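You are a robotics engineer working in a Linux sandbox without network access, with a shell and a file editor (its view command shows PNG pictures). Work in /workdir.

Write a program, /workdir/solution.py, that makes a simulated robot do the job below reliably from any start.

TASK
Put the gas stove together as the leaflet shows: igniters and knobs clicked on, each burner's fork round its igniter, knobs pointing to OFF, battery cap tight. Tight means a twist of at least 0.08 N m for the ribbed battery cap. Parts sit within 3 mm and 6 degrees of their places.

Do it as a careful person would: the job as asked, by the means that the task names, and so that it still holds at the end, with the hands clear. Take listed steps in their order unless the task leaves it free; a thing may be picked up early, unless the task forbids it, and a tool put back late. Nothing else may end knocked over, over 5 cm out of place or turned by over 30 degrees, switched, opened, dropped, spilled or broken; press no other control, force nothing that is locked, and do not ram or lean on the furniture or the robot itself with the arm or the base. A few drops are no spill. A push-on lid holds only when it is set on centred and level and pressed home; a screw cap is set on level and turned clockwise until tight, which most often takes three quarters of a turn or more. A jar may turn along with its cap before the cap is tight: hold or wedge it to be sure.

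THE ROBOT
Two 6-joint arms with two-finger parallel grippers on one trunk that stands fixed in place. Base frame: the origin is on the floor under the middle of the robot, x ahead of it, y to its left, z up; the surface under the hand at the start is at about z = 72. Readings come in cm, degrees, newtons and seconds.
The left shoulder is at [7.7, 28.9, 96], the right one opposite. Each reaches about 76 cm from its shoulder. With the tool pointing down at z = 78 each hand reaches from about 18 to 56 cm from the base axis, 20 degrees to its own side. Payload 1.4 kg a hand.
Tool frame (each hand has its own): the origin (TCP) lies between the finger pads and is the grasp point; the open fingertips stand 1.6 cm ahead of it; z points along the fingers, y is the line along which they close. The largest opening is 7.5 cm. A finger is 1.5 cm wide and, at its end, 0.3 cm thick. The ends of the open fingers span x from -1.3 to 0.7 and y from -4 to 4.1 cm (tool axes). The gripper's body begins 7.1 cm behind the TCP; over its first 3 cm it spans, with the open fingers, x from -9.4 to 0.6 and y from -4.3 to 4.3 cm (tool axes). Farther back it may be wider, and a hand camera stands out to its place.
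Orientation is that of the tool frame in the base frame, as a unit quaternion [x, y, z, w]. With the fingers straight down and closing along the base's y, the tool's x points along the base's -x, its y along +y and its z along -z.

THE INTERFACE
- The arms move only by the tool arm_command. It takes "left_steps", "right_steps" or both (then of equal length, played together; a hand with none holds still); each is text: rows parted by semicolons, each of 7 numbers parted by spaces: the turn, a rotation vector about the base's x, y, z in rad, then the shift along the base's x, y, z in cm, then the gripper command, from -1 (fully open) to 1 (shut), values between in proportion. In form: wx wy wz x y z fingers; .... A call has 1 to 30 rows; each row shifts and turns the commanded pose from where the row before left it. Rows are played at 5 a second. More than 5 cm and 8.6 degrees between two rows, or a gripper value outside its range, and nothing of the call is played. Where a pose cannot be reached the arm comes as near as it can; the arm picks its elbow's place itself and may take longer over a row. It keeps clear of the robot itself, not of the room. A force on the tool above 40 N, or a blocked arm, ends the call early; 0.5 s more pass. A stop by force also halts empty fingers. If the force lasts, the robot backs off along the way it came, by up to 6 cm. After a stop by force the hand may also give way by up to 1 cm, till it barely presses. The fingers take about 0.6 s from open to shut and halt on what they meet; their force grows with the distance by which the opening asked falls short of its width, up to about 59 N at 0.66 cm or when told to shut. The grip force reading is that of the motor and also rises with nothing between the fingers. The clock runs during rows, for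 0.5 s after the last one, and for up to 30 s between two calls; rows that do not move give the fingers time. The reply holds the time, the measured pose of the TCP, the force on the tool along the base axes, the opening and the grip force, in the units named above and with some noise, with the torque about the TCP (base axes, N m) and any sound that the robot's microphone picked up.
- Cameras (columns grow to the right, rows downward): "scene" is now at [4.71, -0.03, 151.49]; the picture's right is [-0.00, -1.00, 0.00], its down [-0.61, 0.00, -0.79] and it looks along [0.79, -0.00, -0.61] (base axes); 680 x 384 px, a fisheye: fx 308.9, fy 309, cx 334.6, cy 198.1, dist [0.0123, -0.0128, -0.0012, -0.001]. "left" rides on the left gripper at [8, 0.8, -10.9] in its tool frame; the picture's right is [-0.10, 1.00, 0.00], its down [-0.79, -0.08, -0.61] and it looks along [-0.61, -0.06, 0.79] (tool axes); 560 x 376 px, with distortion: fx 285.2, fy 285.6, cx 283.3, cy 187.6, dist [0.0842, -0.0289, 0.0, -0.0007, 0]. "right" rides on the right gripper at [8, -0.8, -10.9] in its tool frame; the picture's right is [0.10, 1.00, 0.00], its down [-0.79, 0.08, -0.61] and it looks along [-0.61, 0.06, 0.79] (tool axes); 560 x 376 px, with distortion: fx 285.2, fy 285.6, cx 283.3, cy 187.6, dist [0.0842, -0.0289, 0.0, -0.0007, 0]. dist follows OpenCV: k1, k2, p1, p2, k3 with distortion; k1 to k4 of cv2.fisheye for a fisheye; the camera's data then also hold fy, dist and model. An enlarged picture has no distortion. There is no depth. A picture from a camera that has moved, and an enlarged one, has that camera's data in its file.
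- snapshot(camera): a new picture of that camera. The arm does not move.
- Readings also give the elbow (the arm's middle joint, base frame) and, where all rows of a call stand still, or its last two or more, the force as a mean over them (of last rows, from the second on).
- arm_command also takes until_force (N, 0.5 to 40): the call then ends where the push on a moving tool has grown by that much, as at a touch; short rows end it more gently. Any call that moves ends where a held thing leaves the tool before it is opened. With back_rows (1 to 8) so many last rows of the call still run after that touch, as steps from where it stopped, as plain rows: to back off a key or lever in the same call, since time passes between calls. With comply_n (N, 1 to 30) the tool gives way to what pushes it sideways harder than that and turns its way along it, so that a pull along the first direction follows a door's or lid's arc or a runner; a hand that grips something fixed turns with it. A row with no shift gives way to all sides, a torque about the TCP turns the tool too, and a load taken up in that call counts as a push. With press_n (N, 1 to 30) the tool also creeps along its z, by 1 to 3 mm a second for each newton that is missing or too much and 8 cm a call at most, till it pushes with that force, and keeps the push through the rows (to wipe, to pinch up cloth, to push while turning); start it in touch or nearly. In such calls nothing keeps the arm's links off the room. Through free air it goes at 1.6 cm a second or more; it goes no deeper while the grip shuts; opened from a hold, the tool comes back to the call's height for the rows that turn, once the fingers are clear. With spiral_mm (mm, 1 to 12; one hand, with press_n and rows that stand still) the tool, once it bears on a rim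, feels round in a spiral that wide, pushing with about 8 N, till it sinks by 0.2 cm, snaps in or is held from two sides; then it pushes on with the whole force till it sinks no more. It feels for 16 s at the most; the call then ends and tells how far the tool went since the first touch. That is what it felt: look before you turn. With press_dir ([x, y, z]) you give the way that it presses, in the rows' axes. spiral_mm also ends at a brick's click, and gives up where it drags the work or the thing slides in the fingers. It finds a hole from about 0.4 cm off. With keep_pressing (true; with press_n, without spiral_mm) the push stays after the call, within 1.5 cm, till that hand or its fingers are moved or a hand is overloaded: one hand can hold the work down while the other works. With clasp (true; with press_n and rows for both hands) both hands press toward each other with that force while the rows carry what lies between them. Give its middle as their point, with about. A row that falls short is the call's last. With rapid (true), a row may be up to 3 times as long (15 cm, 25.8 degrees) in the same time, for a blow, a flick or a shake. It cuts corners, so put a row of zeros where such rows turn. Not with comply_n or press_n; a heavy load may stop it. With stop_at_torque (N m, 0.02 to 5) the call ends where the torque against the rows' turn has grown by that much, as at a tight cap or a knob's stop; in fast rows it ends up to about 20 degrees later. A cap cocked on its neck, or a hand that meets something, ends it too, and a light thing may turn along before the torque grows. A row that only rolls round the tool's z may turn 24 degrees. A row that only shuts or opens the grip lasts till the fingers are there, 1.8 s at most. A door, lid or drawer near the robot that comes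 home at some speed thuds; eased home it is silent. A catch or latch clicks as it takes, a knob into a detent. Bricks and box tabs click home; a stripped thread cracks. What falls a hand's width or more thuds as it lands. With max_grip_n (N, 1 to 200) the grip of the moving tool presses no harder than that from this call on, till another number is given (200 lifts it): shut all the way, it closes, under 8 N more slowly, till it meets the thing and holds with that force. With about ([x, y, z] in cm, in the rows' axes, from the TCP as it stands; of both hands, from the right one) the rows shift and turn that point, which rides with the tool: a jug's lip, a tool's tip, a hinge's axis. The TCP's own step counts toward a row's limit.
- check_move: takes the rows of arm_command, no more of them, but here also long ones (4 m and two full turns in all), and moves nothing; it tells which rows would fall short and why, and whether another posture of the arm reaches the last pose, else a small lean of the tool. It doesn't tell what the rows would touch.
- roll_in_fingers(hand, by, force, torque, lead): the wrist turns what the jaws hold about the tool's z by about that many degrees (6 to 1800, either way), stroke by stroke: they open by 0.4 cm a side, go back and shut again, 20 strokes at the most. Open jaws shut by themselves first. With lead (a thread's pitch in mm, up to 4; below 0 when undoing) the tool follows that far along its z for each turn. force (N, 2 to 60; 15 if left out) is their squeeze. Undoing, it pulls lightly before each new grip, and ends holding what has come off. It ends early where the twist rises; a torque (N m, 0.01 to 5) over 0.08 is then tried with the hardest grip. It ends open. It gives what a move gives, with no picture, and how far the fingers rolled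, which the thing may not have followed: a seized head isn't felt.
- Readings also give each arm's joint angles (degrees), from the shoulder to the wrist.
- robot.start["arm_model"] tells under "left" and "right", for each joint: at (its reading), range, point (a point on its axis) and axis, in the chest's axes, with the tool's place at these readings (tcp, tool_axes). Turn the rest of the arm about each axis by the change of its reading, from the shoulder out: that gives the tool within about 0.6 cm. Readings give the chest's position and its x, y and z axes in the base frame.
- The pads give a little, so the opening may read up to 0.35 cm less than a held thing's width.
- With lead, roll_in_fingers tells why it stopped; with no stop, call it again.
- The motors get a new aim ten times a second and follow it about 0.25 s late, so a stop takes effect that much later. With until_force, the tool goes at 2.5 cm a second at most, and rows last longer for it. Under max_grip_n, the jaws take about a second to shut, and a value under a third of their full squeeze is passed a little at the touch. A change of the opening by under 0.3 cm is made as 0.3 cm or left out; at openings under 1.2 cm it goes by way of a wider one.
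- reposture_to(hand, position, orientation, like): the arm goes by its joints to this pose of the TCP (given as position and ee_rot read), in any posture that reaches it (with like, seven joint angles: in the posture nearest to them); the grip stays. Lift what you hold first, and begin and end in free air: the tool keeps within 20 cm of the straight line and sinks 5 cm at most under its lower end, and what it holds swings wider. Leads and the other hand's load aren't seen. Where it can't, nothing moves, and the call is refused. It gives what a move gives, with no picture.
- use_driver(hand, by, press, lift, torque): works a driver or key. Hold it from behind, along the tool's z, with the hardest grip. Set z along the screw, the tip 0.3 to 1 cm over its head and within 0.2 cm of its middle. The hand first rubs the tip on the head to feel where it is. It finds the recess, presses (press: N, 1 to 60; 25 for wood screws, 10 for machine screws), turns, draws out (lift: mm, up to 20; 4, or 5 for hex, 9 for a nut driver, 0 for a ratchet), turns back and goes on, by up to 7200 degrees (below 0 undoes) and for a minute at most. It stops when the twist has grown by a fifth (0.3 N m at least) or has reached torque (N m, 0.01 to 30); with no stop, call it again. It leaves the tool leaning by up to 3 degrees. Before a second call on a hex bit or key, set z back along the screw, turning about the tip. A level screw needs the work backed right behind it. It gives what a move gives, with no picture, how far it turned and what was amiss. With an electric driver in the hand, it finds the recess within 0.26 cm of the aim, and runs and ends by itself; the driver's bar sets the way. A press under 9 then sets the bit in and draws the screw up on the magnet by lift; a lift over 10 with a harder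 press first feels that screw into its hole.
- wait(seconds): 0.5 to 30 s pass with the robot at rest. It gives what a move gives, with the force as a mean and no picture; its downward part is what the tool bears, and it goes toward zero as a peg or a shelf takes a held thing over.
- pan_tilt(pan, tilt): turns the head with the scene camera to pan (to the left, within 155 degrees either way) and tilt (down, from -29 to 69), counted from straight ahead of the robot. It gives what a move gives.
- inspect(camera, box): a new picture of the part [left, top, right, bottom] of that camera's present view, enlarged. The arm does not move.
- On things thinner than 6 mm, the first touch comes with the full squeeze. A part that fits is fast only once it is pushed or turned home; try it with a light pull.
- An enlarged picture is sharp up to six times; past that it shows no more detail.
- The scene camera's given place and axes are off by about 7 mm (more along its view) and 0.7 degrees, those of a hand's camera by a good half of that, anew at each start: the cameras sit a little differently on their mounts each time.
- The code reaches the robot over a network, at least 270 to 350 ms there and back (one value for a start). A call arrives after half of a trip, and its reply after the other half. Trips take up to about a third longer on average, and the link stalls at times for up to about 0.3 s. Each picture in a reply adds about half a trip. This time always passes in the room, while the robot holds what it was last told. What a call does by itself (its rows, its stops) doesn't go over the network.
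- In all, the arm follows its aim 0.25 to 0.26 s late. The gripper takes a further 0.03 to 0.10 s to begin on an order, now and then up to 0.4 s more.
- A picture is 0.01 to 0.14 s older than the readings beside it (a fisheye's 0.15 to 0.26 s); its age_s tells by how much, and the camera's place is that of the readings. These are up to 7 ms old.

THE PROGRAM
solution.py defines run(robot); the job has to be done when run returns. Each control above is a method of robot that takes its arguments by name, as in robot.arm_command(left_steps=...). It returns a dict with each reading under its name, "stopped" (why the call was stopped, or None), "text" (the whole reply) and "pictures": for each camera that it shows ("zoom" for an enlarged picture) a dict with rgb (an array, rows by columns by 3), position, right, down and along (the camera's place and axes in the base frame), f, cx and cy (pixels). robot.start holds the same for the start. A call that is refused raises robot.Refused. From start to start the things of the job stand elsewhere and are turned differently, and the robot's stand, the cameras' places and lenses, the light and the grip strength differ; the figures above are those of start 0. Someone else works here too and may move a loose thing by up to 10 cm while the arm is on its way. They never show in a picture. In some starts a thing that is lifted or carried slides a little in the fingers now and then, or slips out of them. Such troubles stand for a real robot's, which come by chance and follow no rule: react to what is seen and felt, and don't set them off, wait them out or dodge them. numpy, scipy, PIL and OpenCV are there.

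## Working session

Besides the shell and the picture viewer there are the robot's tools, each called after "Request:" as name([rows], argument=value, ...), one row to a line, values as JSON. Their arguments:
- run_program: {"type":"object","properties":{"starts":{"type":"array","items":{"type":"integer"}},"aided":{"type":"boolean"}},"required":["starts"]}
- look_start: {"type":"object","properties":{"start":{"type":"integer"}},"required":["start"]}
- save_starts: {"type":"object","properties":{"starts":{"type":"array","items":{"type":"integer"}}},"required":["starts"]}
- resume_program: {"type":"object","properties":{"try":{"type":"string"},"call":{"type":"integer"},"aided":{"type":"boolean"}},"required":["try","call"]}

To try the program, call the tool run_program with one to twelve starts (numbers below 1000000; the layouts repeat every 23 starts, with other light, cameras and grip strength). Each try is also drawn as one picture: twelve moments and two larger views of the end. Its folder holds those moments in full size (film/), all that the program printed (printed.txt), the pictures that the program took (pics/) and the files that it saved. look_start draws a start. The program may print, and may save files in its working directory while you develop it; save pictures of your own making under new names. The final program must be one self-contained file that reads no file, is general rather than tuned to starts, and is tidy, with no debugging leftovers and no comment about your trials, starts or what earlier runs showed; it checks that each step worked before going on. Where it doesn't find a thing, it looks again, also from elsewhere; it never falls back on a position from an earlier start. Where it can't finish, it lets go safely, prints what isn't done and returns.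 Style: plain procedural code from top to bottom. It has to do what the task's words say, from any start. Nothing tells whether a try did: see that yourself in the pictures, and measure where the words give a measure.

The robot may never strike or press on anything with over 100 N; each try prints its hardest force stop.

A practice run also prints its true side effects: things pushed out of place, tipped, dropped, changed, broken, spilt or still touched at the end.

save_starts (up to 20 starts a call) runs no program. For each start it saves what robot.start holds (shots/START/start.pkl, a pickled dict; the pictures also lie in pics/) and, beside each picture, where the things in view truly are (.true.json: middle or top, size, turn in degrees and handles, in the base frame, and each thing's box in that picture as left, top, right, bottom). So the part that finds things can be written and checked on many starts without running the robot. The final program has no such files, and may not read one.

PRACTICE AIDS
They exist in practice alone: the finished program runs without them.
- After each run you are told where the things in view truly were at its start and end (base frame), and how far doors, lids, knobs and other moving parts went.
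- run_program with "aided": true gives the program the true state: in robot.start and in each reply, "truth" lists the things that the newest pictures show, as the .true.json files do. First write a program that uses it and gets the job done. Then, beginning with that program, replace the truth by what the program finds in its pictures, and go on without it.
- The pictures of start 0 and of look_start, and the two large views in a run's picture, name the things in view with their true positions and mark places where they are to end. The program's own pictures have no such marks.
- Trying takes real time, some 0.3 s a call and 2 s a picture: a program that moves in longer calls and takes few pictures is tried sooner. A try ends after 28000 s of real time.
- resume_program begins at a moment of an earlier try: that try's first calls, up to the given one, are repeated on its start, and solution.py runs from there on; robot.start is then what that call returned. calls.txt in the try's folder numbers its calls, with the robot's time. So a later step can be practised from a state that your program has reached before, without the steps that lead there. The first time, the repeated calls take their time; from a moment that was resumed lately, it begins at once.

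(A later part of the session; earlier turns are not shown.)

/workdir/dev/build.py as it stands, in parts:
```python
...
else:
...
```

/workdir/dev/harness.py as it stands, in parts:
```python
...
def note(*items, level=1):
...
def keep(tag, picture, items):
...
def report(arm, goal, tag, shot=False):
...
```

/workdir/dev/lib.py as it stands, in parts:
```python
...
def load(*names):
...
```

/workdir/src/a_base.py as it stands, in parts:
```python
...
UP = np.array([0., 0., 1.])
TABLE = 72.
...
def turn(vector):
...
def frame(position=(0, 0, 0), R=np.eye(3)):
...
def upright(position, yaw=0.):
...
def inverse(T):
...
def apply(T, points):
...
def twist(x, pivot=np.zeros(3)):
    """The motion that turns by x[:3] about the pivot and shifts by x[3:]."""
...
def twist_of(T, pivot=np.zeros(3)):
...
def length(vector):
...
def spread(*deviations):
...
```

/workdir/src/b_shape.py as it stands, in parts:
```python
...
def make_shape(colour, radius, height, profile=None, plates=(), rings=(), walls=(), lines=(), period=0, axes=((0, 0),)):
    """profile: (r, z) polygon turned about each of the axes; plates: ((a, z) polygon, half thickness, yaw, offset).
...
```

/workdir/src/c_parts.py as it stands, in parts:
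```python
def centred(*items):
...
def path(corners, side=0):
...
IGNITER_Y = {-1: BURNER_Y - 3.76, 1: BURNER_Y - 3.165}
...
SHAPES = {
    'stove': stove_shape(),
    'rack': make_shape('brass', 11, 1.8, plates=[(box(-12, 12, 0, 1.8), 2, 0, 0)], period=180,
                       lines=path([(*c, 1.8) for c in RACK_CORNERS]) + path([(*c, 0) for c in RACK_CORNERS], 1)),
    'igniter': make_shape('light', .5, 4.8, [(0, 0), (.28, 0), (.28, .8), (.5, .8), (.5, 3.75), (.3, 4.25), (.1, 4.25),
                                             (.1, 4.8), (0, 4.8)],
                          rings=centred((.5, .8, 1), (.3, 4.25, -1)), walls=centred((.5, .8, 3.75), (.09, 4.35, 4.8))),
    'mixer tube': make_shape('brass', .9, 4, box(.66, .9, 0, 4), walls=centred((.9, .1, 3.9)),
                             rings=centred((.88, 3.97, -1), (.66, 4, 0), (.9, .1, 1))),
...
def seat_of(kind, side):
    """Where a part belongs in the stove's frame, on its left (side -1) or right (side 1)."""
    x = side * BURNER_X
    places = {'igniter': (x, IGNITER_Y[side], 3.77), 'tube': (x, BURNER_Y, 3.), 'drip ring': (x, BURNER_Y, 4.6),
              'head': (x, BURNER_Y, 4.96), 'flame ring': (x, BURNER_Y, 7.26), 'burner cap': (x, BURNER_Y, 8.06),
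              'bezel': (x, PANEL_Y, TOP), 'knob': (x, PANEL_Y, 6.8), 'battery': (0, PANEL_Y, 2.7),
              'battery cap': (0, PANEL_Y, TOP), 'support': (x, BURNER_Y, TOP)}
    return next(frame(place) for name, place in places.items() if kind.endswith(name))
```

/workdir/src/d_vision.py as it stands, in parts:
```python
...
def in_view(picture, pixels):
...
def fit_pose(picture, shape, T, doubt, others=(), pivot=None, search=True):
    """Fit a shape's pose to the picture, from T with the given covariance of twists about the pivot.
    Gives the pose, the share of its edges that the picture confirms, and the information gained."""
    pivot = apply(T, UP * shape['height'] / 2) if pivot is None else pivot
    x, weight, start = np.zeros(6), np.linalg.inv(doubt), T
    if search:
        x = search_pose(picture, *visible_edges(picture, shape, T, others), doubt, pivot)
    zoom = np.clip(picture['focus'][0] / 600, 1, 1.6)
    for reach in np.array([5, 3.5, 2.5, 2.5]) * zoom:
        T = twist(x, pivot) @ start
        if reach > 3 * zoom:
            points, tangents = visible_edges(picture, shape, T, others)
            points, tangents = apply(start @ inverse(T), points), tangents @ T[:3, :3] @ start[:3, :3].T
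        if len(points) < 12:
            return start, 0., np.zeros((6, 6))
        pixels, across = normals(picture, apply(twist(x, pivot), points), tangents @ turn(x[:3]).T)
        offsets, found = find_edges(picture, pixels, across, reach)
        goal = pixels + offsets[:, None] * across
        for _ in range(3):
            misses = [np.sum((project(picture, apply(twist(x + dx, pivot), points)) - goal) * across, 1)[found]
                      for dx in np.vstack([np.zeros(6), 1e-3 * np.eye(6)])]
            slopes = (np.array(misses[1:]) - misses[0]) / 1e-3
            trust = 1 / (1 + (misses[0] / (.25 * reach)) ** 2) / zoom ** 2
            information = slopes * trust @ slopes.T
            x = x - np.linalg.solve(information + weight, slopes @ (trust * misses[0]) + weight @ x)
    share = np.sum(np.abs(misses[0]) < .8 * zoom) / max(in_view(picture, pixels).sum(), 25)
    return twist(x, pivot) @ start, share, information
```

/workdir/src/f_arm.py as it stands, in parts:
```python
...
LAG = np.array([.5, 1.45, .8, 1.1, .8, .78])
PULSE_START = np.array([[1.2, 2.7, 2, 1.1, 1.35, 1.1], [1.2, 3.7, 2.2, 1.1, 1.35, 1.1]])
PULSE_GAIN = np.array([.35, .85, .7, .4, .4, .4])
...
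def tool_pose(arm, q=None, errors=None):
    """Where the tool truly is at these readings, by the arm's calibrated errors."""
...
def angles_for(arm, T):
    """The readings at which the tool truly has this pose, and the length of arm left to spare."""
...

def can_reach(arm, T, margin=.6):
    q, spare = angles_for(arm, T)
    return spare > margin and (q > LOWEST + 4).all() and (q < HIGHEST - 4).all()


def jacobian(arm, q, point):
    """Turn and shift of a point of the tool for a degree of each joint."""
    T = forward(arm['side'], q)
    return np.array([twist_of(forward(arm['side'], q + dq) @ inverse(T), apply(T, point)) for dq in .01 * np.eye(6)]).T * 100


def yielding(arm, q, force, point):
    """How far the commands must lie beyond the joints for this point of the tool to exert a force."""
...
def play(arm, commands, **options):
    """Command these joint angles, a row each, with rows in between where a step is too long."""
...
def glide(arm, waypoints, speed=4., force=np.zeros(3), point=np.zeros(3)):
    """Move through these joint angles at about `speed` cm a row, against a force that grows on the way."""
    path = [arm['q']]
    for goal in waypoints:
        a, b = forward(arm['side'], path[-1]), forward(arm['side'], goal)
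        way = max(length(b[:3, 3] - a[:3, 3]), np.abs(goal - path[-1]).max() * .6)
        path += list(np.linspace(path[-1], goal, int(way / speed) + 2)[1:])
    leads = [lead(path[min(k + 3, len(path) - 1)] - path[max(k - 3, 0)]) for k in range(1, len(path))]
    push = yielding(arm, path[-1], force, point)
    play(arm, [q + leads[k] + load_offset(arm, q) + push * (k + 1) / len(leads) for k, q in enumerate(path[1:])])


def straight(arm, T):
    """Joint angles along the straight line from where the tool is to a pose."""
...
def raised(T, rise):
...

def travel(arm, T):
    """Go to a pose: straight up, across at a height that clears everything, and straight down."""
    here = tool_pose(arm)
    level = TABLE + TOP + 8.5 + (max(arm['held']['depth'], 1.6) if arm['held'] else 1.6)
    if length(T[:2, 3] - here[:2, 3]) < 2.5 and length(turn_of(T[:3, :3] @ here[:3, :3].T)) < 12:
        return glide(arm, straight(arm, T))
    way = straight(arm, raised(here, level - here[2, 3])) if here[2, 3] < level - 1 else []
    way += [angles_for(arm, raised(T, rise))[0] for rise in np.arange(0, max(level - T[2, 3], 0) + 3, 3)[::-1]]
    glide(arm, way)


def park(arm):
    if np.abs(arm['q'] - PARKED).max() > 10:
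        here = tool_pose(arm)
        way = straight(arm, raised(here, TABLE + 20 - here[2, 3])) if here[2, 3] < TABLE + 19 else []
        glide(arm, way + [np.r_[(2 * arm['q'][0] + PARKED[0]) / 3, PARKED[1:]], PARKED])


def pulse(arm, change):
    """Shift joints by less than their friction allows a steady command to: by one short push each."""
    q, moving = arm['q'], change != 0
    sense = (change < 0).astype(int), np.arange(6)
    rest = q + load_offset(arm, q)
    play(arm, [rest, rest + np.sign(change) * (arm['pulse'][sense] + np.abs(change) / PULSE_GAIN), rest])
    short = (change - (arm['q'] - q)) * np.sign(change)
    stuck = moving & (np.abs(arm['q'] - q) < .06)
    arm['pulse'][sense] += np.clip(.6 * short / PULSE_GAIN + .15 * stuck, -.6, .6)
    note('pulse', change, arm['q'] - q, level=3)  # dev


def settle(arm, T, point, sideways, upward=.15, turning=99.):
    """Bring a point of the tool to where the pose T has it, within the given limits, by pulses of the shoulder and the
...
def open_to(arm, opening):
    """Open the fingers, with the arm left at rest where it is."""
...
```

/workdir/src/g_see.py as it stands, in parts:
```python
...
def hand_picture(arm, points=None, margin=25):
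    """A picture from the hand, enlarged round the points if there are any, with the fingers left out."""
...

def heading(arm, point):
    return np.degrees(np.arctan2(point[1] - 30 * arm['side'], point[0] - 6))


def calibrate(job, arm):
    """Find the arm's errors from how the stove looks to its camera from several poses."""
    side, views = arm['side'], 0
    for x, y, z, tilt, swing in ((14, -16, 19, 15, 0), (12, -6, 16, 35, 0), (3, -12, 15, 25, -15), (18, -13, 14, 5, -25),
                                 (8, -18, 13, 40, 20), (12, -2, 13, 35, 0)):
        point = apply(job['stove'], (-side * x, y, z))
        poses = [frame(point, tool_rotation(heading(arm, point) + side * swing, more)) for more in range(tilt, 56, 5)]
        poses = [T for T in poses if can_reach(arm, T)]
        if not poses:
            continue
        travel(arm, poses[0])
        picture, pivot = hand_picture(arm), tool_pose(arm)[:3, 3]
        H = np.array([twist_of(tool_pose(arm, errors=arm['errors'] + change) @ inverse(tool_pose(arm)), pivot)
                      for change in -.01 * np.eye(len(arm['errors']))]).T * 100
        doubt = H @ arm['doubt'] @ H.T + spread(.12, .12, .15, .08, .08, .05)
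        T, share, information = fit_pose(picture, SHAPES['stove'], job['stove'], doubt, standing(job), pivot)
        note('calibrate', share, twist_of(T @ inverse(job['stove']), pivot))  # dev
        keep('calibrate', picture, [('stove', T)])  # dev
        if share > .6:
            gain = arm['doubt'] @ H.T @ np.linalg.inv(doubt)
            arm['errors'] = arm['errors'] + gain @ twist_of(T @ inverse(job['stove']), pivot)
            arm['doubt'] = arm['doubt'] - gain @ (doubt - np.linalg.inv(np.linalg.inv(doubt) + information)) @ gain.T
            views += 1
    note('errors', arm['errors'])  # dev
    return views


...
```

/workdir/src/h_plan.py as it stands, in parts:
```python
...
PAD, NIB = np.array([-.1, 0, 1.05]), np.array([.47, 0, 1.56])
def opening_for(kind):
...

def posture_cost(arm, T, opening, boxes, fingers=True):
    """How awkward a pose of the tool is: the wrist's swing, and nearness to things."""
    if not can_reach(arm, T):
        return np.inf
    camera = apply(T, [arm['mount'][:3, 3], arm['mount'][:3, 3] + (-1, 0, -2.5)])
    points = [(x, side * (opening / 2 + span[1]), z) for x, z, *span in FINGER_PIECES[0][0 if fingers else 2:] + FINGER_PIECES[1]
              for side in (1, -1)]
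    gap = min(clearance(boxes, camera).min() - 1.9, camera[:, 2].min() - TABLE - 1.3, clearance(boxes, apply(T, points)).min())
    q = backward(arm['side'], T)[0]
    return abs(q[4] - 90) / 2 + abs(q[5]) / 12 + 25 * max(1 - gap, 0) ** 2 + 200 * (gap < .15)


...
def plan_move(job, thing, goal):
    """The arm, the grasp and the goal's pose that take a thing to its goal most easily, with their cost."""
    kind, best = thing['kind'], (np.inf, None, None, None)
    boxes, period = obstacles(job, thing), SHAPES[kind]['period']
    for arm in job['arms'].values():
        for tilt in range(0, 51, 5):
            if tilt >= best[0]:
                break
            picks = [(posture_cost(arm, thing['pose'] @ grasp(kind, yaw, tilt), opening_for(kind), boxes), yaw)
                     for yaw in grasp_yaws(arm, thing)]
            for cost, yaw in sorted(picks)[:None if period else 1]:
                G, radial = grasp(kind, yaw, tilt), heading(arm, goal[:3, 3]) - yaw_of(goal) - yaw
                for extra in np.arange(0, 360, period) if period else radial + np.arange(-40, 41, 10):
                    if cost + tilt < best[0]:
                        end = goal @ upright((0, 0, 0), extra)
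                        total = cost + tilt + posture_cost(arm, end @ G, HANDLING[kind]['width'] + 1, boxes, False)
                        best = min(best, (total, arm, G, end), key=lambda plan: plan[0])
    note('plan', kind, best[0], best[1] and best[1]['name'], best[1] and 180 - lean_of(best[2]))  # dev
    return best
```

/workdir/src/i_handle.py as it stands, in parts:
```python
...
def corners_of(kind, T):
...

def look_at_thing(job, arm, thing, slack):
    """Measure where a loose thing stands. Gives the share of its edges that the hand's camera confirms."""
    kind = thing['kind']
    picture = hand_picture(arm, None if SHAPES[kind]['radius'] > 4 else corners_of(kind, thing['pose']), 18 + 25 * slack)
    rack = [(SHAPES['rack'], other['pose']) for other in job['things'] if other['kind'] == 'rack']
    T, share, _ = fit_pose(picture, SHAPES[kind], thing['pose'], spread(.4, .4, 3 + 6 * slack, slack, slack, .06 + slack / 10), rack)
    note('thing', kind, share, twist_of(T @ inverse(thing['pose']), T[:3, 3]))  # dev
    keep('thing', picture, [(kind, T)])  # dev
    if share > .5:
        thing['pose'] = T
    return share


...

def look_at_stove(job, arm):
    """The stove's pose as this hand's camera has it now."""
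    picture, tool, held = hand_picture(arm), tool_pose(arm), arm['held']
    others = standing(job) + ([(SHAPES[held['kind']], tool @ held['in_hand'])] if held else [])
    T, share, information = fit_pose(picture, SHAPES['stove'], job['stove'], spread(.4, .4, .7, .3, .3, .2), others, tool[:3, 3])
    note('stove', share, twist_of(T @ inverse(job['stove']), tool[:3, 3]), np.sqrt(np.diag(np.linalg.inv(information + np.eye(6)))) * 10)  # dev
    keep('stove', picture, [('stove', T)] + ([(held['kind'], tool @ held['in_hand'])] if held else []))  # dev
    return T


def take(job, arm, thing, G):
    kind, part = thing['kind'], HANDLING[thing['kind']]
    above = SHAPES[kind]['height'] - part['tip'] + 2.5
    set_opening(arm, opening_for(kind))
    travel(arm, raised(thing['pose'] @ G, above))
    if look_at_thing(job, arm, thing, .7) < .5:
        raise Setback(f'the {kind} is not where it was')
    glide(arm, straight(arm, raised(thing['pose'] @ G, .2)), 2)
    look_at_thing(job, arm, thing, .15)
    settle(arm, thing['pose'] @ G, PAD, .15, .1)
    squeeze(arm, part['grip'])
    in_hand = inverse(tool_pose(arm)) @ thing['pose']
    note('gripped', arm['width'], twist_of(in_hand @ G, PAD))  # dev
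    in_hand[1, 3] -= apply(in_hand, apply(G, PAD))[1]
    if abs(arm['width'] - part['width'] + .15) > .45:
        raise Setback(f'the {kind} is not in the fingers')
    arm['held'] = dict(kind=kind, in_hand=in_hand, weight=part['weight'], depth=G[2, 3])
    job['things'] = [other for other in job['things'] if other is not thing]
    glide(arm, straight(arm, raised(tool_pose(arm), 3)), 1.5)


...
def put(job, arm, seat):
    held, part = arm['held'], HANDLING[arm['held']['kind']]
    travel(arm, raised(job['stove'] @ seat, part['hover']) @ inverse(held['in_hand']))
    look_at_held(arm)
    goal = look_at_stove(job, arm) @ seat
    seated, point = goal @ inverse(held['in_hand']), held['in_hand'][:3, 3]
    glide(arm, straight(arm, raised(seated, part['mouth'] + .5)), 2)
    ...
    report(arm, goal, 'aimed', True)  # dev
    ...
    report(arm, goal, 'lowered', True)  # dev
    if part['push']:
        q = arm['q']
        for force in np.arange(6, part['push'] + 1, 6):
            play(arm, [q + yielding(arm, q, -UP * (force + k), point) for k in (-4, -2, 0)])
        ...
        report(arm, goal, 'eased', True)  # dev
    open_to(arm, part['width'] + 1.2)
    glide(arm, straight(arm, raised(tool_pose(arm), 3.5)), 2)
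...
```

```bash
cd /workdir; cut -d' ' -f2- runs/015_start0/notes.txt | sed 's/^ *//' | awk '/bend/{print; next}{printf "%s | ", $0; if(++n%4==0)print ""}'
```

```text
bend 20 spare 0.78 [67.48,-13.53,81.63] lagerr [0.5,-0.6,1.23,-0.43,-0.5,1.] ik-read [0.05,0.14,-0.22,0.2,-0.03,0.05]
3 1.50 [0.3,-0.1,0.3] [-0.09,-0.11,-0.32] | 3 -1.50 [0.3,-0.9,0.3] [0.14,0.11,0.23] | 3 2 [-0.7,-0.1,0.3] [0.1,0.01,0.75] | 3 -2 [0.2,-0.5,0.] [0.13,0.08,0.12] | 
3 2.50 [-0.2,0.7,0.2] [-0.31,-0.13,-0.3] | 3 -2.50 [0.2,-1.,0.] [0.34,0.12,0.44] | 3 2 [-0.5,-0.4,1.2] [-0.15,-0.09,0.58] | 3 2 [0.4,-1.9,1.3] [0.1,0.02,0.5] | 
3 -2 [-0.5,-1.4,-0.2] [0.64,0.16,1.45] | 3 -2 [-0.1,-0.5,0.2] [0.1,0.07,0.46] | 1 3 [0.5,0.9,-0.4] [-0.2,-0.09,-1.09] | 1 -4 [-0.7,1.,-0.1] [-0.19,-0.05,0.18] | 
1 3 [0.,0.4,-0.1] [-0.09,-0.05,-0.28] | 1 -4 [-0.2,1.2,-0.5] [-0.18,-0.05,-0.4] | 2 2.50 [0.5,1.8,0.] [-0.82,-0.16,-1.73] | 2 -2.50 [0.5,0.6,-0.5] [-0.16,-0.12,-0.86] | 
bend 27 spare 1.43 [66.85,-13.69,81.61] lagerr [0.2,1.1,-0.57,0.97,-0.4,0.2] ik-read [0.06,-0.04,0.09,-0.07,0.06,0.03]
3 1.50 [-0.8,0.6,-0.1] [-0.05,0.13,0.48] | 3 -1.50 [0.1,-0.3,0.2] [0.04,0.05,0.09] | 3 2 [-0.1,0.1,0.2] [-0.12,0.03,-0.05] | 3 -2 [0.,-0.1,0.] [0.04,0.02,0.04] | 
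3 2.50 [-0.1,0.3,0.7] [-0.36,-0.14,-0.17] | 3 -2.50 [0.2,-0.3,-0.3] [0.22,0.06,0.09] | 3 2 [-0.1,0.,0.6] [-0.22,-0.02,-0.09] | 3 2 [-0.1,0.3,0.1] [-0.18,-0.06,-0.08] | 
3 -2 [0.1,-0.4,-0.3] [0.28,0.07,0.15] | 3 -2 [0.,0.1,-0.2] [0.03,-0.02,0.] | 1 3 [0.,0.3,0.] [-0.12,0.01,-0.13] | 1 -4 [-0.5,0.,0.1] [0.08,-0.01,0.51] | 
1 3 [0.,-0.1,0.1] [0.02,-0.02,0.03] | 1 -4 [-0.2,-0.2,0.2] [0.09,0.03,0.27] | 2 2.50 [0.,0.2,-0.1] [-0.07,-0.01,-0.06] | 2 -2.50 [0.,-0.2,0.] [0.03,0.05,0.05] | 
bend 36 spare 2.53 [65.79,-13.98,81.55] lagerr [0.2,0.4,0.13,-0.03,-0.3,0.1] ik-read [-0.02,-0.05,0.12,-0.16,0.03,-0.01]
3 1.50 [-0.2,0.9,-0.8] [-0.08,0.09,-0.15] | 3 -1.50 [0.1,-0.3,0.2] [0.04,0.03,0.03] | 3 2 [-0.1,0.,0.] [-0.04,0.02,-0.01] | 3 -2 [0.,0.,-0.1] [0.04,0.04,0.03] | 
3 2.50 [0.,0.1,0.1] [-0.07,-0.03,-0.04] | 3 -2.50 [0.1,-0.2,-0.2] [0.12,0.05,0.07] | 3 2 [-0.1,0.2,0.2] [-0.12,0.03,-0.07] | 3 2 [0.1,-0.1,0.1] [-0.01,-0.04,-0.01] | 
3 -2 [0.,-0.1,-0.1] [0.06,0.04,0.02] | 3 -2 [-0.1,0.1,-0.2] [0.03,-0.03,0.03] | 1 3 [0.1,0.1,-0.1] [0.,0.02,-0.06] | 1 -4 [0.,-0.2,0.1] [0.06,-0.01,0.09] | 
1 3 [-0.1,0.2,0.] [-0.06,-0.01,-0.02] | 1 -4 [0.2,-0.6,0.4] [0.1,0.05,0.16] | 2 2.50 [-0.2,0.6,0.] [-0.21,-0.08,-0.17] | 2 -2.50 [0.1,-1.,0.3] [0.23,0.04,0.35] | 
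bend 50 spare 4.83 [63.56,-14.58,81.36] lagerr [-0.1,0.6,-0.37,-0.33,-0.3,-0.1] ik-read [0.06,-0.02,0.07,0.,0.05,-0.06]
3 1.50 [-0.1,0.6,-0.5] [-0.07,0.1,-0.13] | 3 -1.50 [0.,-0.1,0.] [0.,0.03,0.04] | 3 2 [0.,0.,0.1] [-0.02,-0.02,-0.01] | 3 -2 [0.,0.,-0.1] [0.01,0.05,0.01] | 
3 2.50 [0.,0.1,0.1] [-0.03,0.03,-0.03] | 3 -2.50 [0.,-0.1,-0.6] [0.22,0.06,0.12] | 3 2 [0.,0.1,0.5] [-0.2,-0.09,-0.12] | 3 2 [0.,-0.1,0.1] [-0.03,0.,-0.01] | 
3 -2 [0.,0.,-0.3] [0.11,0.03,0.05] | 3 -2 [0.,0.,-0.1] [0.07,-0.01,0.05] | 1 3 [0.1,0.,0.] [-0.02,-0.04,-0.11] | 1 -4 [0.,0.,0.] [0.,0.05,0.03] | 
1 3 [0.,0.,0.] [-0.01,0.,-0.03] | 1 -4 [0.,0.,0.] [0.02,-0.06,0.04] | 2 2.50 [0.,0.,0.] [0.,0.02,-0.01] | 2 -2.50 [0.,-0.5,0.] [0.27,0.06,0.35] | 
```

```bash
cd /workdir/dev; cat > t11.py <<'E'
from lib import *
g=load('a','b','c','f');globals().update({k:v for k,v in g.items() if not k.startswith('__')})
for s in range(20):
    th={}
    for f in glob.glob(f'../shots/{s}/pics/*.true.json'):
        for t in json.load(open(f))['things']: th[(t['name'],tuple(t['centre']))]=t
    T=[t for t in th.values() if 'gas stove' in t['name']]
    if not T: print(s,'none');continue
    T=T[0];S=upright(np.array([*T['centre'][:2],72])+turn(UP*T['yaw'])@[-1.15,0,0],T['yaw'])
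    D=lambda p:[int(round(length(apply(S,(*p,0))[:2]-(6,y)))) for y in (30,-30)]
    bat=[t for t in th.values() if 'battery' in t['name'] and 'cap' not in t['name']]
    print(s,S[:2,3].round().tolist(),T['yaw'],'large',D((-10,3.72)),'small',D((10,3.72)),'batt',D((0,-8.1)),'rack',[(apply(inverse(S),b['centre'])[:2].round(1).tolist(),b['yaw']-T['yaw']) for b in bat],'supp',[int(min(length(np.array(t['centre'][:2])-(6,y)) for y in (30,-30))) for t in th.values() if 'support' in t['name']])
R=lambda t,z,sp:2+np.sqrt((51.625-sp)**2-(z+24.03*np.cos(np.radians(t))+4.4*np.sin(np.radians(t))-96)**2)+24.03*np.sin(np.radians(t))-4.4*np.cos(np.radians(t))
for z in (74,79,82,88): print(z,[round(R(t,z,2),1) for t in range(0,56,5)])
E
python t11.py | sed 's/np.float64//g'
```

```text
0 [61.0, 6.0] -85.0 large [60, 74] small [69, 65] batt [53, 59] rack [([-1.2, -21.8], 10.0)] supp [60, 60]
1 [63.0, 4.0] -91.0 large [63, 75] small [70, 65] batt [55, 59] rack [([0.9, -21.5], 17.0)] supp [61, 56]
2 [56.0, 22.0] -85.0 large [53, 82] small [58, 69] batt [43, 66] rack [([-0.2, -21.5], -11.0)] supp [67, 49]
3 [57.0, 4.0] -92.0 large [58, 71] small [66, 60] batt [50, 55] rack [([0.3, -19.3], -6.0)] supp [59, 56]
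4 [62.0, 7.0] -92.0 large [62, 77] small [68, 66] batt [53, 61] rack [([3.8, -21.7], 0.0)] supp [59, 56]
5 [62.0, 4.0] -90.0 large [61, 74] small [69, 64] batt [54, 58] rack [([4.4, -17.3], -2.0)] supp [62, 56]
6 [61.0, 6.0] -95.0 large [62, 75] small [67, 63] batt [53, 60] rack [([2.1, -22.9], 25.0)] supp [59, 56]
7 [59.0, 3.0] -92.0 large [59, 71] small [67, 61] batt [52, 56] rack [([-1.5, -22.0], -5.0)] supp [65, 56]
8 [58.0, 7.0] -85.0 large [57, 73] small [66, 63] batt [50, 57] rack [([-2.1, -21.5], -15.0)] supp [59, 56]
9 [61.0, 7.0] -83.0 large [59, 75] small [68, 66] batt [53, 59] rack [([-3.8, -24.8], -11.0)] supp [60, 55]
10 [41.0, 39.0] -94.0 large [44, 89] small [38, 70] batt [29, 75] rack [([-0.7, -20.5], 6.0)] supp [69, 47]
11 [60.0, 6.0] -82.0 large [58, 72] small [68, 64] batt [52, 57] rack [([-2.3, -23.2], -6.0)] supp [59, 54]
12 [63.0, 7.0] -97.0 large [63, 78] small [68, 65] batt [54, 62] rack [([8.2, -24.1], 4.0)] supp [63, 55]
13 [63.0, 7.0] -91.0 large [62, 77] small [68, 66] batt [53, 61] rack [([0.1, -19.5], -9.0)] supp [60, 55]
14 [60.0, 6.0] -99.0 large [61, 75] small [66, 62] batt [52, 60] rack [([6.2, -22.1], -3.0)] supp [60, 54]
15 [59.0, 6.0] -90.0 large [58, 73] small [66, 62] batt [51, 57] rack [([-1.7, -21.2], 12.0)] supp [66, 56]
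16 [61.0, 7.0] -100.0 large [62, 76] small [66, 63] batt [52, 61] rack [([5.6, -21.4], 11.0)] supp [66, 55]
17 [58.0, 8.0] -86.0 large [56, 73] small [65, 63] batt [49, 58] rack [([3.8, -19.9], -4.0)] supp [59, 56]
18 [57.0, 4.0] -91.0 large [57, 71] small [65, 60] batt [50, 55] rack [([-2.9, -18.5], 7.0)] supp [62, 55]
19 [63.0, 7.0] -87.0 large [61, 76] small [69, 67] batt [54, 61] rack [([0.6, -24.8], -21.0)] supp [60, 56]
74 [(47.2), (49.3), (51.4), (53.5), (55.7), (57.8), (59.8), (61.8), (63.7), (65.5), (67.1), (68.6)]
79 [(46.7), (48.8), (50.9), (53.0), (55.2), (57.3), (59.5), (61.5), (63.5), (65.4), (67.2), (68.8)]
82 [(46.2), (48.3), (50.4), (52.5), (54.7), (56.8), (59.0), (61.1), (63.2), (65.1), (67.0), (68.7)]
88 [(44.6), (46.6), (48.7), (50.8), (53.0), (55.3), (57.5), (59.7), (61.9), (64.0), (66.0), (67.9)]
```

```bash
cd /workdir; cat > dev/ed.py <<'E'
def sub(name,old,new,count=1):
    import glob
    f=glob.glob('/workdir/src/%s_*.py'%name)[0] if len(name)==1 else name;s=open(f).read()
    assert old in s,('NOT FOUND',name,old[:60]);open(f,'w').write(s.replace(old,new,count))
def between(name,a,b,new):
    import glob
    f=glob.glob('/workdir/src/%s_*.py'%name)[0] if len(name)==1 else name;s=open(f).read()
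    i=s.index(a);j=s.index(b,i+1) if b else len(s);open(f,'w').write(s[:i]+new+s[j:])
E
cd dev; python - <<'E'
from ed import *
between('c',"    'igniter': make_shape(","    'mixer tube'","""    'igniter': make_shape('light', .5, 4.8, [(0, 0), (.3, 0), (.3, 1.15), (.5, 1.15), (.5, 3.9), (.3, 4.3), (.1, 4.3),
                                             (.1, 4.8), (0, 4.8)],
                          rings=centred((.25, 0, 1), (.5, 1.15, 1), (.29, 4.31, 0), (.1, 4.8, -1)),
                          walls=centred((.3, .15, 1.15), (.5, 1.15, 3.9), (.1, 4.35, 4.8))),
""")
sub('c',"(x, IGNITER_Y[side], 3.77)","(x, IGNITER_Y[side], 3.8)")
sub('d',"    zoom = np.clip(picture['focus'][0] / 600, 1, 1.6)\n","""    zoom = np.clip(picture['focus'][0] / 600, 1, 1.6)
    # Blur and shading shift an outline slightly, so its size tells the distance only roughly.
    depth = np.r_[0, 0, 0, pivot - picture['pose'][:3, 3]] * .025 / max(shape['radius'], shape['height'] / 2)
    doubted = np.zeros(6)
""")
between('d',"            information = slopes * trust @ slopes.T","    share = ","""            information = slopes * trust @ slopes.T
            evidence = information @ x - slopes @ (trust * misses[0])
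            x = np.linalg.solve(information + np.linalg.inv(doubt + np.outer(depth, depth)), evidence)
""")
between('d',"    share = np.sum(np.abs","\0" if 0 else None,"""    share = np.sum(np.abs(misses[0]) < .8 * zoom) / max(in_view(picture, pixels).sum(), 25)
    x = doubt @ np.linalg.solve(doubt + np.outer(depth, depth), x)
    information = np.linalg.solve(np.eye(6) + information @ np.outer(depth, depth), information)
    return twist(x, pivot) @ start, share, np.linalg.inv(information + np.linalg.inv(doubt))
""")
sub('d',"    doubted = np.zeros(6)\n","")
sub('d',"x, weight, start = np.zeros(6), np.linalg.inv(doubt), T","x, start = np.zeros(6), T")
sub('d',"return start, 0., np.zeros((6, 6))","return start, 0., doubt")
sub('d',"and the information gained.","and the doubt that is left.")
sub('g',"T, share, information = fit_pose(picture, SHAPES['stove'], job['stove'], doubt","T, share, left = fit_pose(picture, SHAPES['stove'], job['stove'], doubt")
sub('g',"(doubt - np.linalg.inv(np.linalg.inv(doubt) + information))","(doubt - left)")
sub('g',"if can_reach(arm, T)]","if can_reach(arm, T, 2)]")
sub('f',"def can_reach(arm, T, margin=.6):","def can_reach(arm, T, margin):")
sub('f',"""def travel(arm, T):""",'''def drawn_in(arm, T):
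    """Joint angles for a pose, brought nearer if the arm would be almost straight, where it moves unsurely."""
    outward = turn(UP * heading(arm, T[:3, 3]))[:, 0]
    return angles_for(arm, frame(-outward * max(1.5 - angles_for(arm, T)[1], 0)) @ T)[0]


def travel(arm, T):''')
between('f',"    way = straight(arm, raised(here, level - here[2, 3])) if","def park","""    up = [raised(here, rise) for rise in np.arange(3, level - here[2, 3] + 2.5, 3)]
    down = [raised(T, rise) for rise in np.arange(0, max(level - T[2, 3], 0) + 2.5, 3)[::-1]]
    glide(arm, [drawn_in(arm, pose) for pose in up + down])


""")
sub('f',"way = straight(arm, raised(here, TABLE + 20 - here[2, 3])) if here[2, 3] < TABLE + 19 else []","way = [drawn_in(arm, raised(here, rise)) for rise in np.arange(3, TABLE + 20 - here[2, 3], 3)]")
sub('f',"def jacobian(","def heading(arm, point):\n    return np.degrees(np.arctan2(point[1] - 30 * arm['side'], point[0] - 6))\n\n\ndef reach_of(arm):\n    return length(arm['read'][:2, 3] - (6, 30 * arm['side']))\n\n\ndef jacobian(")
between('g',"def heading(","def calibrate","")
sub('f',"[[1.2, 2.7, 2, 1.1, 1.35, 1.1], [1.2, 3.7, 2.2, 1.1, 1.35, 1.1]]","[[1.2, 2.7, 2, 1.35, 1.35, 1.1], [1.2, 3.7, 2.2, 1.35, 1.35, 1.1]]")
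sub('f',"    play(arm, [rest, rest + np.sign(change) * (arm['pulse'][sense] + np.abs(change) / PULSE_GAIN), rest])",
"    size = arm['pulse'][sense] + np.abs(change) / PULSE_GAIN + np.eye(6)[1] * .032 * (reach_of(arm) - 56)\n    play(arm, [rest, rest + np.sign(change) * size, rest])")
sub('f',"enumerate(path[1:])])\n","enumerate(path[1:])])\n    note('glide', arm['name'], reach_of(arm), leads[-1], arm['q'] - path[-1], level=4)  # dev\n")
sub('h',"def posture_cost(arm, T, opening, boxes, fingers=True):","def posture_cost(arm, T, opening, boxes, margin, fingers=True):")
sub('h',"if not can_reach(arm, T):","if not can_reach(arm, T, margin):")
sub('h',"opening_for(kind), boxes), yaw)","opening_for(kind), boxes, 1.5), yaw)")
sub('h',"boxes, False)","boxes, 2, False)")
between('i',"def look_at_thing","def look_at_stove",'''def look_at_thing(job, arm, thing, doubt):
    """Measure where a loose thing stands. Gives the share of its edges that the hand's camera confirms."""
    kind, margin = thing['kind'], 18 + 25 * np.sqrt(doubt[3, 3] + doubt[4, 4])
    picture = hand_picture(arm, None if SHAPES[kind]['radius'] > 4 else corners_of(kind, thing['pose']), margin)
    rack = [(SHAPES['rack'], other['pose']) for other in job['things'] if other['kind'] == 'rack']
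    T, share, doubt = fit_pose(picture, SHAPES[kind], thing['pose'], doubt, rack)
    note('thing', kind, share, twist_of(T @ inverse(thing['pose']), T[:3, 3]), T[2, 3] - TABLE)  # dev
    keep('thing', picture, [(kind, T)])  # dev
    if share > .5:
        thing.update(pose=T, doubt=doubt)
    return share


def look_at_held(arm, picture=None, slack=.12):
    """Measure how a part sits in the fingers."""
    held, tool = arm['held'], tool_pose(arm)
    picture = picture or hand_picture(arm, corners_of(held['kind'], tool @ held['in_hand']), 15)
    tool = tool_pose(arm)
    axes = np.kron(np.eye(2), tool[:3, :3])
    doubt = axes @ spread(4 * slack, 6 * slack, 4 * slack, slack, slack / 2, slack) @ axes.T
    T, share, _ = fit_pose(picture, SHAPES[held['kind']], tool @ held['in_hand'], doubt, pivot=apply(tool, PAD))
    note('held', share, twist_of(inverse(tool) @ T @ inverse(held['in_hand']), PAD))  # dev
    keep('held', picture, [(held['kind'], T)])  # dev
    if share > .5:
        held['in_hand'] = inverse(tool) @ T
    return share


''')
sub('i',"T, share, information = fit_pose(picture, SHAPES['stove']","T, share, left = fit_pose(picture, SHAPES['stove']")
sub('i',"np.sqrt(np.diag(np.linalg.inv(information + np.eye(6)))) * 10","np.sqrt(np.diag(left)) * 10")
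sub('i',"look_at_thing(job, arm, thing, .7) < .5","look_at_thing(job, arm, thing, spread(.4, .4, 7, .7, .7, .15)) < .5")
sub('i',"look_at_thing(job, arm, thing, .15)","look_at_thing(job, arm, thing, thing['doubt'] + spread(.2, .2, .3, .08, .08, .06))")
sub('i',"settle(arm, thing['pose'] @ G, PAD, .15, .1)","settle(arm, thing['pose'] @ G, PAD, .2, .17)")
sub('i',"glide(arm, straight(arm, raised(thing['pose'] @ G, .2)), 2)","glide(arm, straight(arm, raised(thing['pose'] @ G, .1)), 2)")
between('i',"    if part['push']:","    open_to(arm, part","""    if part['push']:
        click_in(arm, goal, part)
""")
E
cat > r3.py <<'E'
def heard(arm): return 'snap' in arm['text'] or 'click' in arm['text']
def click_in(arm, goal, part):
    q, point = arm['q'], arm['held']['in_hand'][:3, 3]
    for force in (5, 8, 11, 14, 17):
        play(arm, [q + yielding(arm, q, -UP * (force + k), point) for k in (-2, -1, 0)])
        report(arm, goal, f'pushed {force}', force in (11, 17))
        if heard(arm): break
    else:
        for force in (6, 9, 12, 15):
            play(arm, [q])
            glide(arm, straight(arm, raised(goal @ inverse(arm['held']['in_hand']), .5)), 1)
            report(arm, goal, 'up')
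            play(arm, [q + yielding(arm, q, -UP * force, point)])
            report(arm, goal, f'tap {force}')
            if heard(arm): break
    play(arm, [q])
    report(arm, goal, 'eased', True)
E
cd ..; python dev/build.py --from 13 39 --level 2 UNTIL=2 SHOTS=1 --tail r3.py
```

```text
built 1211 lines
```

Request:
resume_program(try="013_start0", call=39)

```text
start 0: the program crashed; ended at 210 s after 76 calls; force stops 0; side effects: gs igniter small is still touched; picture: runs/016_start0/film.png
truly, at the start (base frame, cm): cream gas stove middle [61.2, 4.7, 75.9], turned -85.0 degrees; brass mixer tube middle [36.6, 14.8, 74.6], turned -75.0 degrees; drip ring middle [41.0, 45.6, 72.9], turned -88.0 degrees; large burner head middle [58.4, 33.6, 73.4], turned -64.0 degrees; large flame ring middle [49.2, 33.0, 72.6], turned -89.0 degrees; large burner cap middle [37.1, 31.5, 72.7], turned -92.0 degrees; black pan support middle [62.6, 52.5, 74.4], turned -97.0 degrees; chrome knob bezel middle [34.8, 23.2, 72.4], turned -78.0 degrees; brass mixer tube middle [41.9, -4.5, 74.6], turned -75.0 degrees; drip ring middle [44.8, -42.6, 72.9], turned -107.0 degrees; small burner head middle [56.9, -28.3, 73.4], turned -82.0 degrees; small flame ring middle [46.8, -23.9, 72.6], turned -99.0 degrees; small burner cap middle [36.7, -22.2, 72.7], turned -84.0 degrees; black pan support middle [64.9, -43.3, 74.4], turned -92.0 degrees; chrome knob bezel middle [39.3, -14.3, 72.4], turned -102.0 degrees; green igniter battery middle [39.3, 5.1, 75.1], turned -75.0 degrees
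truly, at the end (base frame, cm): cream gas stove middle [61.2, 4.7, 75.9], turned -85.0 degrees; brass mixer tube middle [36.5, 14.7, 74.6], turned -75.0 degrees; drip ring middle [41.0, 45.6, 72.9], turned -88.0 degrees; large burner head middle [58.4, 33.6, 73.4], turned -64.0 degrees; large flame ring middle [49.2, 33.0, 72.6], turned -89.0 degrees; large burner cap middle [37.1, 31.5, 72.7], turned -92.0 degrees; black pan support middle [62.6, 52.5, 74.4], turned -97.0 degrees; chrome knob bezel middle [34.8, 23.2, 72.4], turned -78.0 degrees; brass mixer tube middle [41.7, -4.6, 74.6], turned -75.0 degrees; drip ring middle [44.8, -42.6, 72.9], turned -107.0 degrees; small flame ring middle [46.8, -23.9, 72.6], turned -99.0 degrees; small burner cap middle [36.7, -22.2, 72.7], turned -84.0 degrees; black pan support middle [64.9, -43.3, 74.4], turned -92.0 degrees; chrome knob bezel middle [39.3, -14.3, 72.4], turned -102.0 degrees; green igniter battery middle [39.1, 5.1, 75.1], turned -75.0 degrees; white igniter middle [61.5, 11.7, 75.7], turned -113.0 degrees

76    tap 12 off [0.17,0.07,0.79] turn [0.04,-0.37,-0.08] F [-6.,2.,10.] w 0.92
78    up off [0.33,-0.05,0.96] turn [0.1,-0.72,-0.08] F [2.,-0.,3.] w 0.92
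79    tap 15 off [0.12,-0.01,0.71] turn [0.05,-0.25,-0.19] F [-1.,1.,13.] w 0.92
80    eased off [0.34,0.02,1.] turn [0.1,-0.72,-0.08] F [-4.,-0.,-0.] w 0.92
85 seated 0.42 [-0.01,1.04,0.09,0.02,-0.18,0.68]
85 ==  1 igniter 1 t 165
85 plan igniter 35.38 right 35.00
88 thing igniter 0.91 [-0.03,0.05,0.07,-0.58,0.28,0.07] 1.09
90 thing igniter 0.76 [-0.21,0.05,1.17,0.01,0.08,-0.3] 0.78
91 settled 1 off 0.15 dz 0.00 turn [-0.04,-0.49,1.36]
93 gripped 0.92 [-0.48,-0.34,-1.32,-0.13,0.08,0.08]
96 held 0.61 [-0.3,0.22,0.21,-0.09,-0.03,-0.1]
97 stove 0.96 [0.02,0.03,0.03,-0.,0.19,-0.04] [0.24,0.51,0.35,0.15,0.1,0.09]
102 settled 4 off 0.00 dz -0.46 turn [-1.07,0.12,-0.49]
102    aimed off [0.14,-0.,1.26] turn [0.92,-0.56,0.49] F [-4.,-2.,-1.] w 0.92
104    entered off [-0.08,-0.02,0.77] turn [0.89,-0.07,0.57] F [-2.,-1.,4.] w 0.92
106    lowered off [-0.02,0.18,0.72] turn [0.16,-0.13,0.37] F [-4.,-3.,6.] w 0.92
108    pushed 5 off [-0.05,0.15,0.76] turn [0.19,0.01,0.36] F [3.,2.,6.] w 0.92
109    pushed 8 off [-0.12,0.19,0.62] turn [0.18,-0.03,0.38] F [2.,1.,9.] w 0.92
110    pushed 11 off [-0.18,0.22,0.46] turn [0.21,0.12,0.36] F [0.,-0.,12.] w 0.92
112    pushed 14 off [-0.26,0.21,0.32] turn [0.16,0.35,0.35] F [3.,1.,14.] w 0.92
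113 STOP stopped in row 3 (right hand): the arm was blocked; the commanded pose is now the measured one
Traceback (most recent call last):
  File "solution.py", line 1150, in run
    fit_part(job, kind, side)
    ~~~~~~~~^^^^^^^^^^^^^^^^^
  File "solution.py", line 1127, in fit_part
    put(job, arm, inverse(job['stove']) @ end)
    ~~~^^^^^^^^^^^^^^^^^^^^^^^^^^^^^^^^^^^^^^^
  File "solution.py", line 1097, in put
    click_in(arm, goal, part)
    ~~~~~~~~^^^^^^^^^^^^^^^^^
  File "solution.py", line 1199, in click_in
    play(arm, [q + yielding(arm, q, -UP * (force + k), point) for k in (-2, -1, 0)])
    ~~~~^^^^^^^^^^^^^^^^^^^^^^^^^^^^^^^^^^^^^^^^^^^^^^^^^^^^^^^^^^^^^^^^^^^^^^^^^^^^
  File "solution.py", line 697, in play
    raise Setback(reply['stopped'])
<run_path>.Setback: stopped in row 3 (right hand): the arm was blocked; the commanded pose is now the measured one
```

```bash
cd /workdir; grep -v "^4" runs/016_start0/notes.txt | head -40
```

```text
0|39 ==  0 igniter -1 t 8
1|39 plan igniter 25.39 left 25.00
1|41 thing igniter 0.92 [-0.01,-0.03,-1.32,-0.38,0.67,0.06] 1.08
1|43 thing igniter 0.90 [0.07,0.2,-4.46,0.09,0.13,-0.2] 0.88
3|44 pulse [0.,0.,0.,-0.47,0.,0.] [0.,-0.14,0.19,-0.37,-0.11,0.07]
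2|44 settled 1 off 0.20 dz -0.04 turn [-0.01,-0.36,-4.38]
1|46 gripped 0.92 [1.64,-0.29,4.06,-0.08,0.11,0.08]
1|49 held 0.80 [0.12,0.28,-0.06,-0.01,0.03,-0.04]
1|50 stove 0.94 [0.02,0.11,0.01,0.01,-0.03,-0.03] [0.26,0.51,0.32,0.15,0.07,0.11]
3|52 pulse [0.,0.,0.,-0.44,0.26,0.] [-0.06,0.01,0.38,-0.59,0.13,-0.09]
3|53 pulse [0.,0.,0.,-0.17,-0.,0.] [-0.04,0.01,-0.01,-0.04,-0.13,-0.03]
3|54 pulse [0.,0.,0.,-0.12,-0.,0.] [0.01,0.,-0.03,0.03,0.,0.01]
3|55 pulse [0.,0.,0.,-0.12,-0.,0.] [0.,-0.13,0.24,-0.21,0.04,0.11]
2|55 settled 4 off 0.05 dz -0.40 turn [0.01,-0.08,0.09]
1|55    aimed off [0.09,0.01,1.2] turn [-0.03,0.07,-0.09] F [-3.,1.,-1.] w 0.92
1|57    entered off [0.,-0.01,0.93] turn [-0.04,0.32,-0.19] F [-6.,2.,4.] w 0.92
1|59    lowered off [0.,-0.06,0.94] turn [-0.01,-0.04,-0.08] F [5.,-1.,9.] w 0.92
1|61    pushed 5 off [-0.02,-0.02,0.93] turn [-0.01,-0.04,-0.08] F [0.,-1.,6.] w 0.92
1|62    pushed 8 off [-0.06,0.01,0.87] turn [0.11,0.09,-0.17] F [0.,0.,8.] w 0.92
1|63    pushed 11 off [-0.1,-0.01,0.79] turn [-0.02,0.19,-0.2] F [-3.,2.,10.] w 0.92
1|65    pushed 14 off [-0.15,-0.02,0.72] turn [0.07,0.34,-0.16] F [3.,-0.,15.] w 0.92
1|66    pushed 17 off [-0.2,0.01,0.65] turn [0.07,0.34,-0.16] F [-2.,-1.,16.] w 0.92
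1|69    up off [0.06,0.08,0.95] turn [-0.02,-0.15,0.03] F [-2.,1.,3.] w 0.92
1|70    tap 6 off [-0.01,0.06,0.91] turn [-0.01,-0.04,-0.08] F [-1.,-0.,6.] w 0.92
1|72    up off [0.1,0.02,0.92] turn [0.03,-0.26,-0.08] F [-3.,-0.,5.] w 0.92
1|73    tap 9 off [0.,0.03,0.82] turn [0.02,-0.03,-0.2] F [0.,2.,9.] w 0.92
1|75    up off [0.34,0.02,0.92] turn [0.1,-0.72,-0.08] F [-5.,2.,3.] w 0.92
1|76    tap 12 off [0.17,0.07,0.79] turn [0.04,-0.37,-0.08] F [-6.,2.,10.] w 0.92
1|78    up off [0.33,-0.05,0.96] turn [0.1,-0.72,-0.08] F [2.,-0.,3.] w 0.92
1|79    tap 15 off [0.12,-0.01,0.71] turn [0.05,-0.25,-0.19] F [-1.,1.,13.] w 0.92
1|80    eased off [0.34,0.02,1.] turn [0.1,-0.72,-0.08] F [-4.,-0.,-0.] w 0.92
1|85 seated 0.42 [-0.01,1.04,0.09,0.02,-0.18,0.68]
0|85 ==  1 igniter 1 t 165
1|85 plan igniter 35.38 right 35.00
1|88 thing igniter 0.91 [-0.03,0.05,0.07,-0.58,0.28,0.07] 1.09
1|90 thing igniter 0.76 [-0.21,0.05,1.17,0.01,0.08,-0.3] 0.78
3|91 pulse [0.,0.53,0.,-1.,0.,0.] [-0.09,0.42,-0.07,-0.41,-0.02,0.04]
2|91 settled 1 off 0.15 dz 0.00 turn [-0.04,-0.49,1.36]
1|93 gripped 0.92 [-0.48,-0.34,-1.32,-0.13,0.08,0.08]
1|96 held 0.61 [-0.3,0.22,0.21,-0.09,-0.03,-0.1]
```

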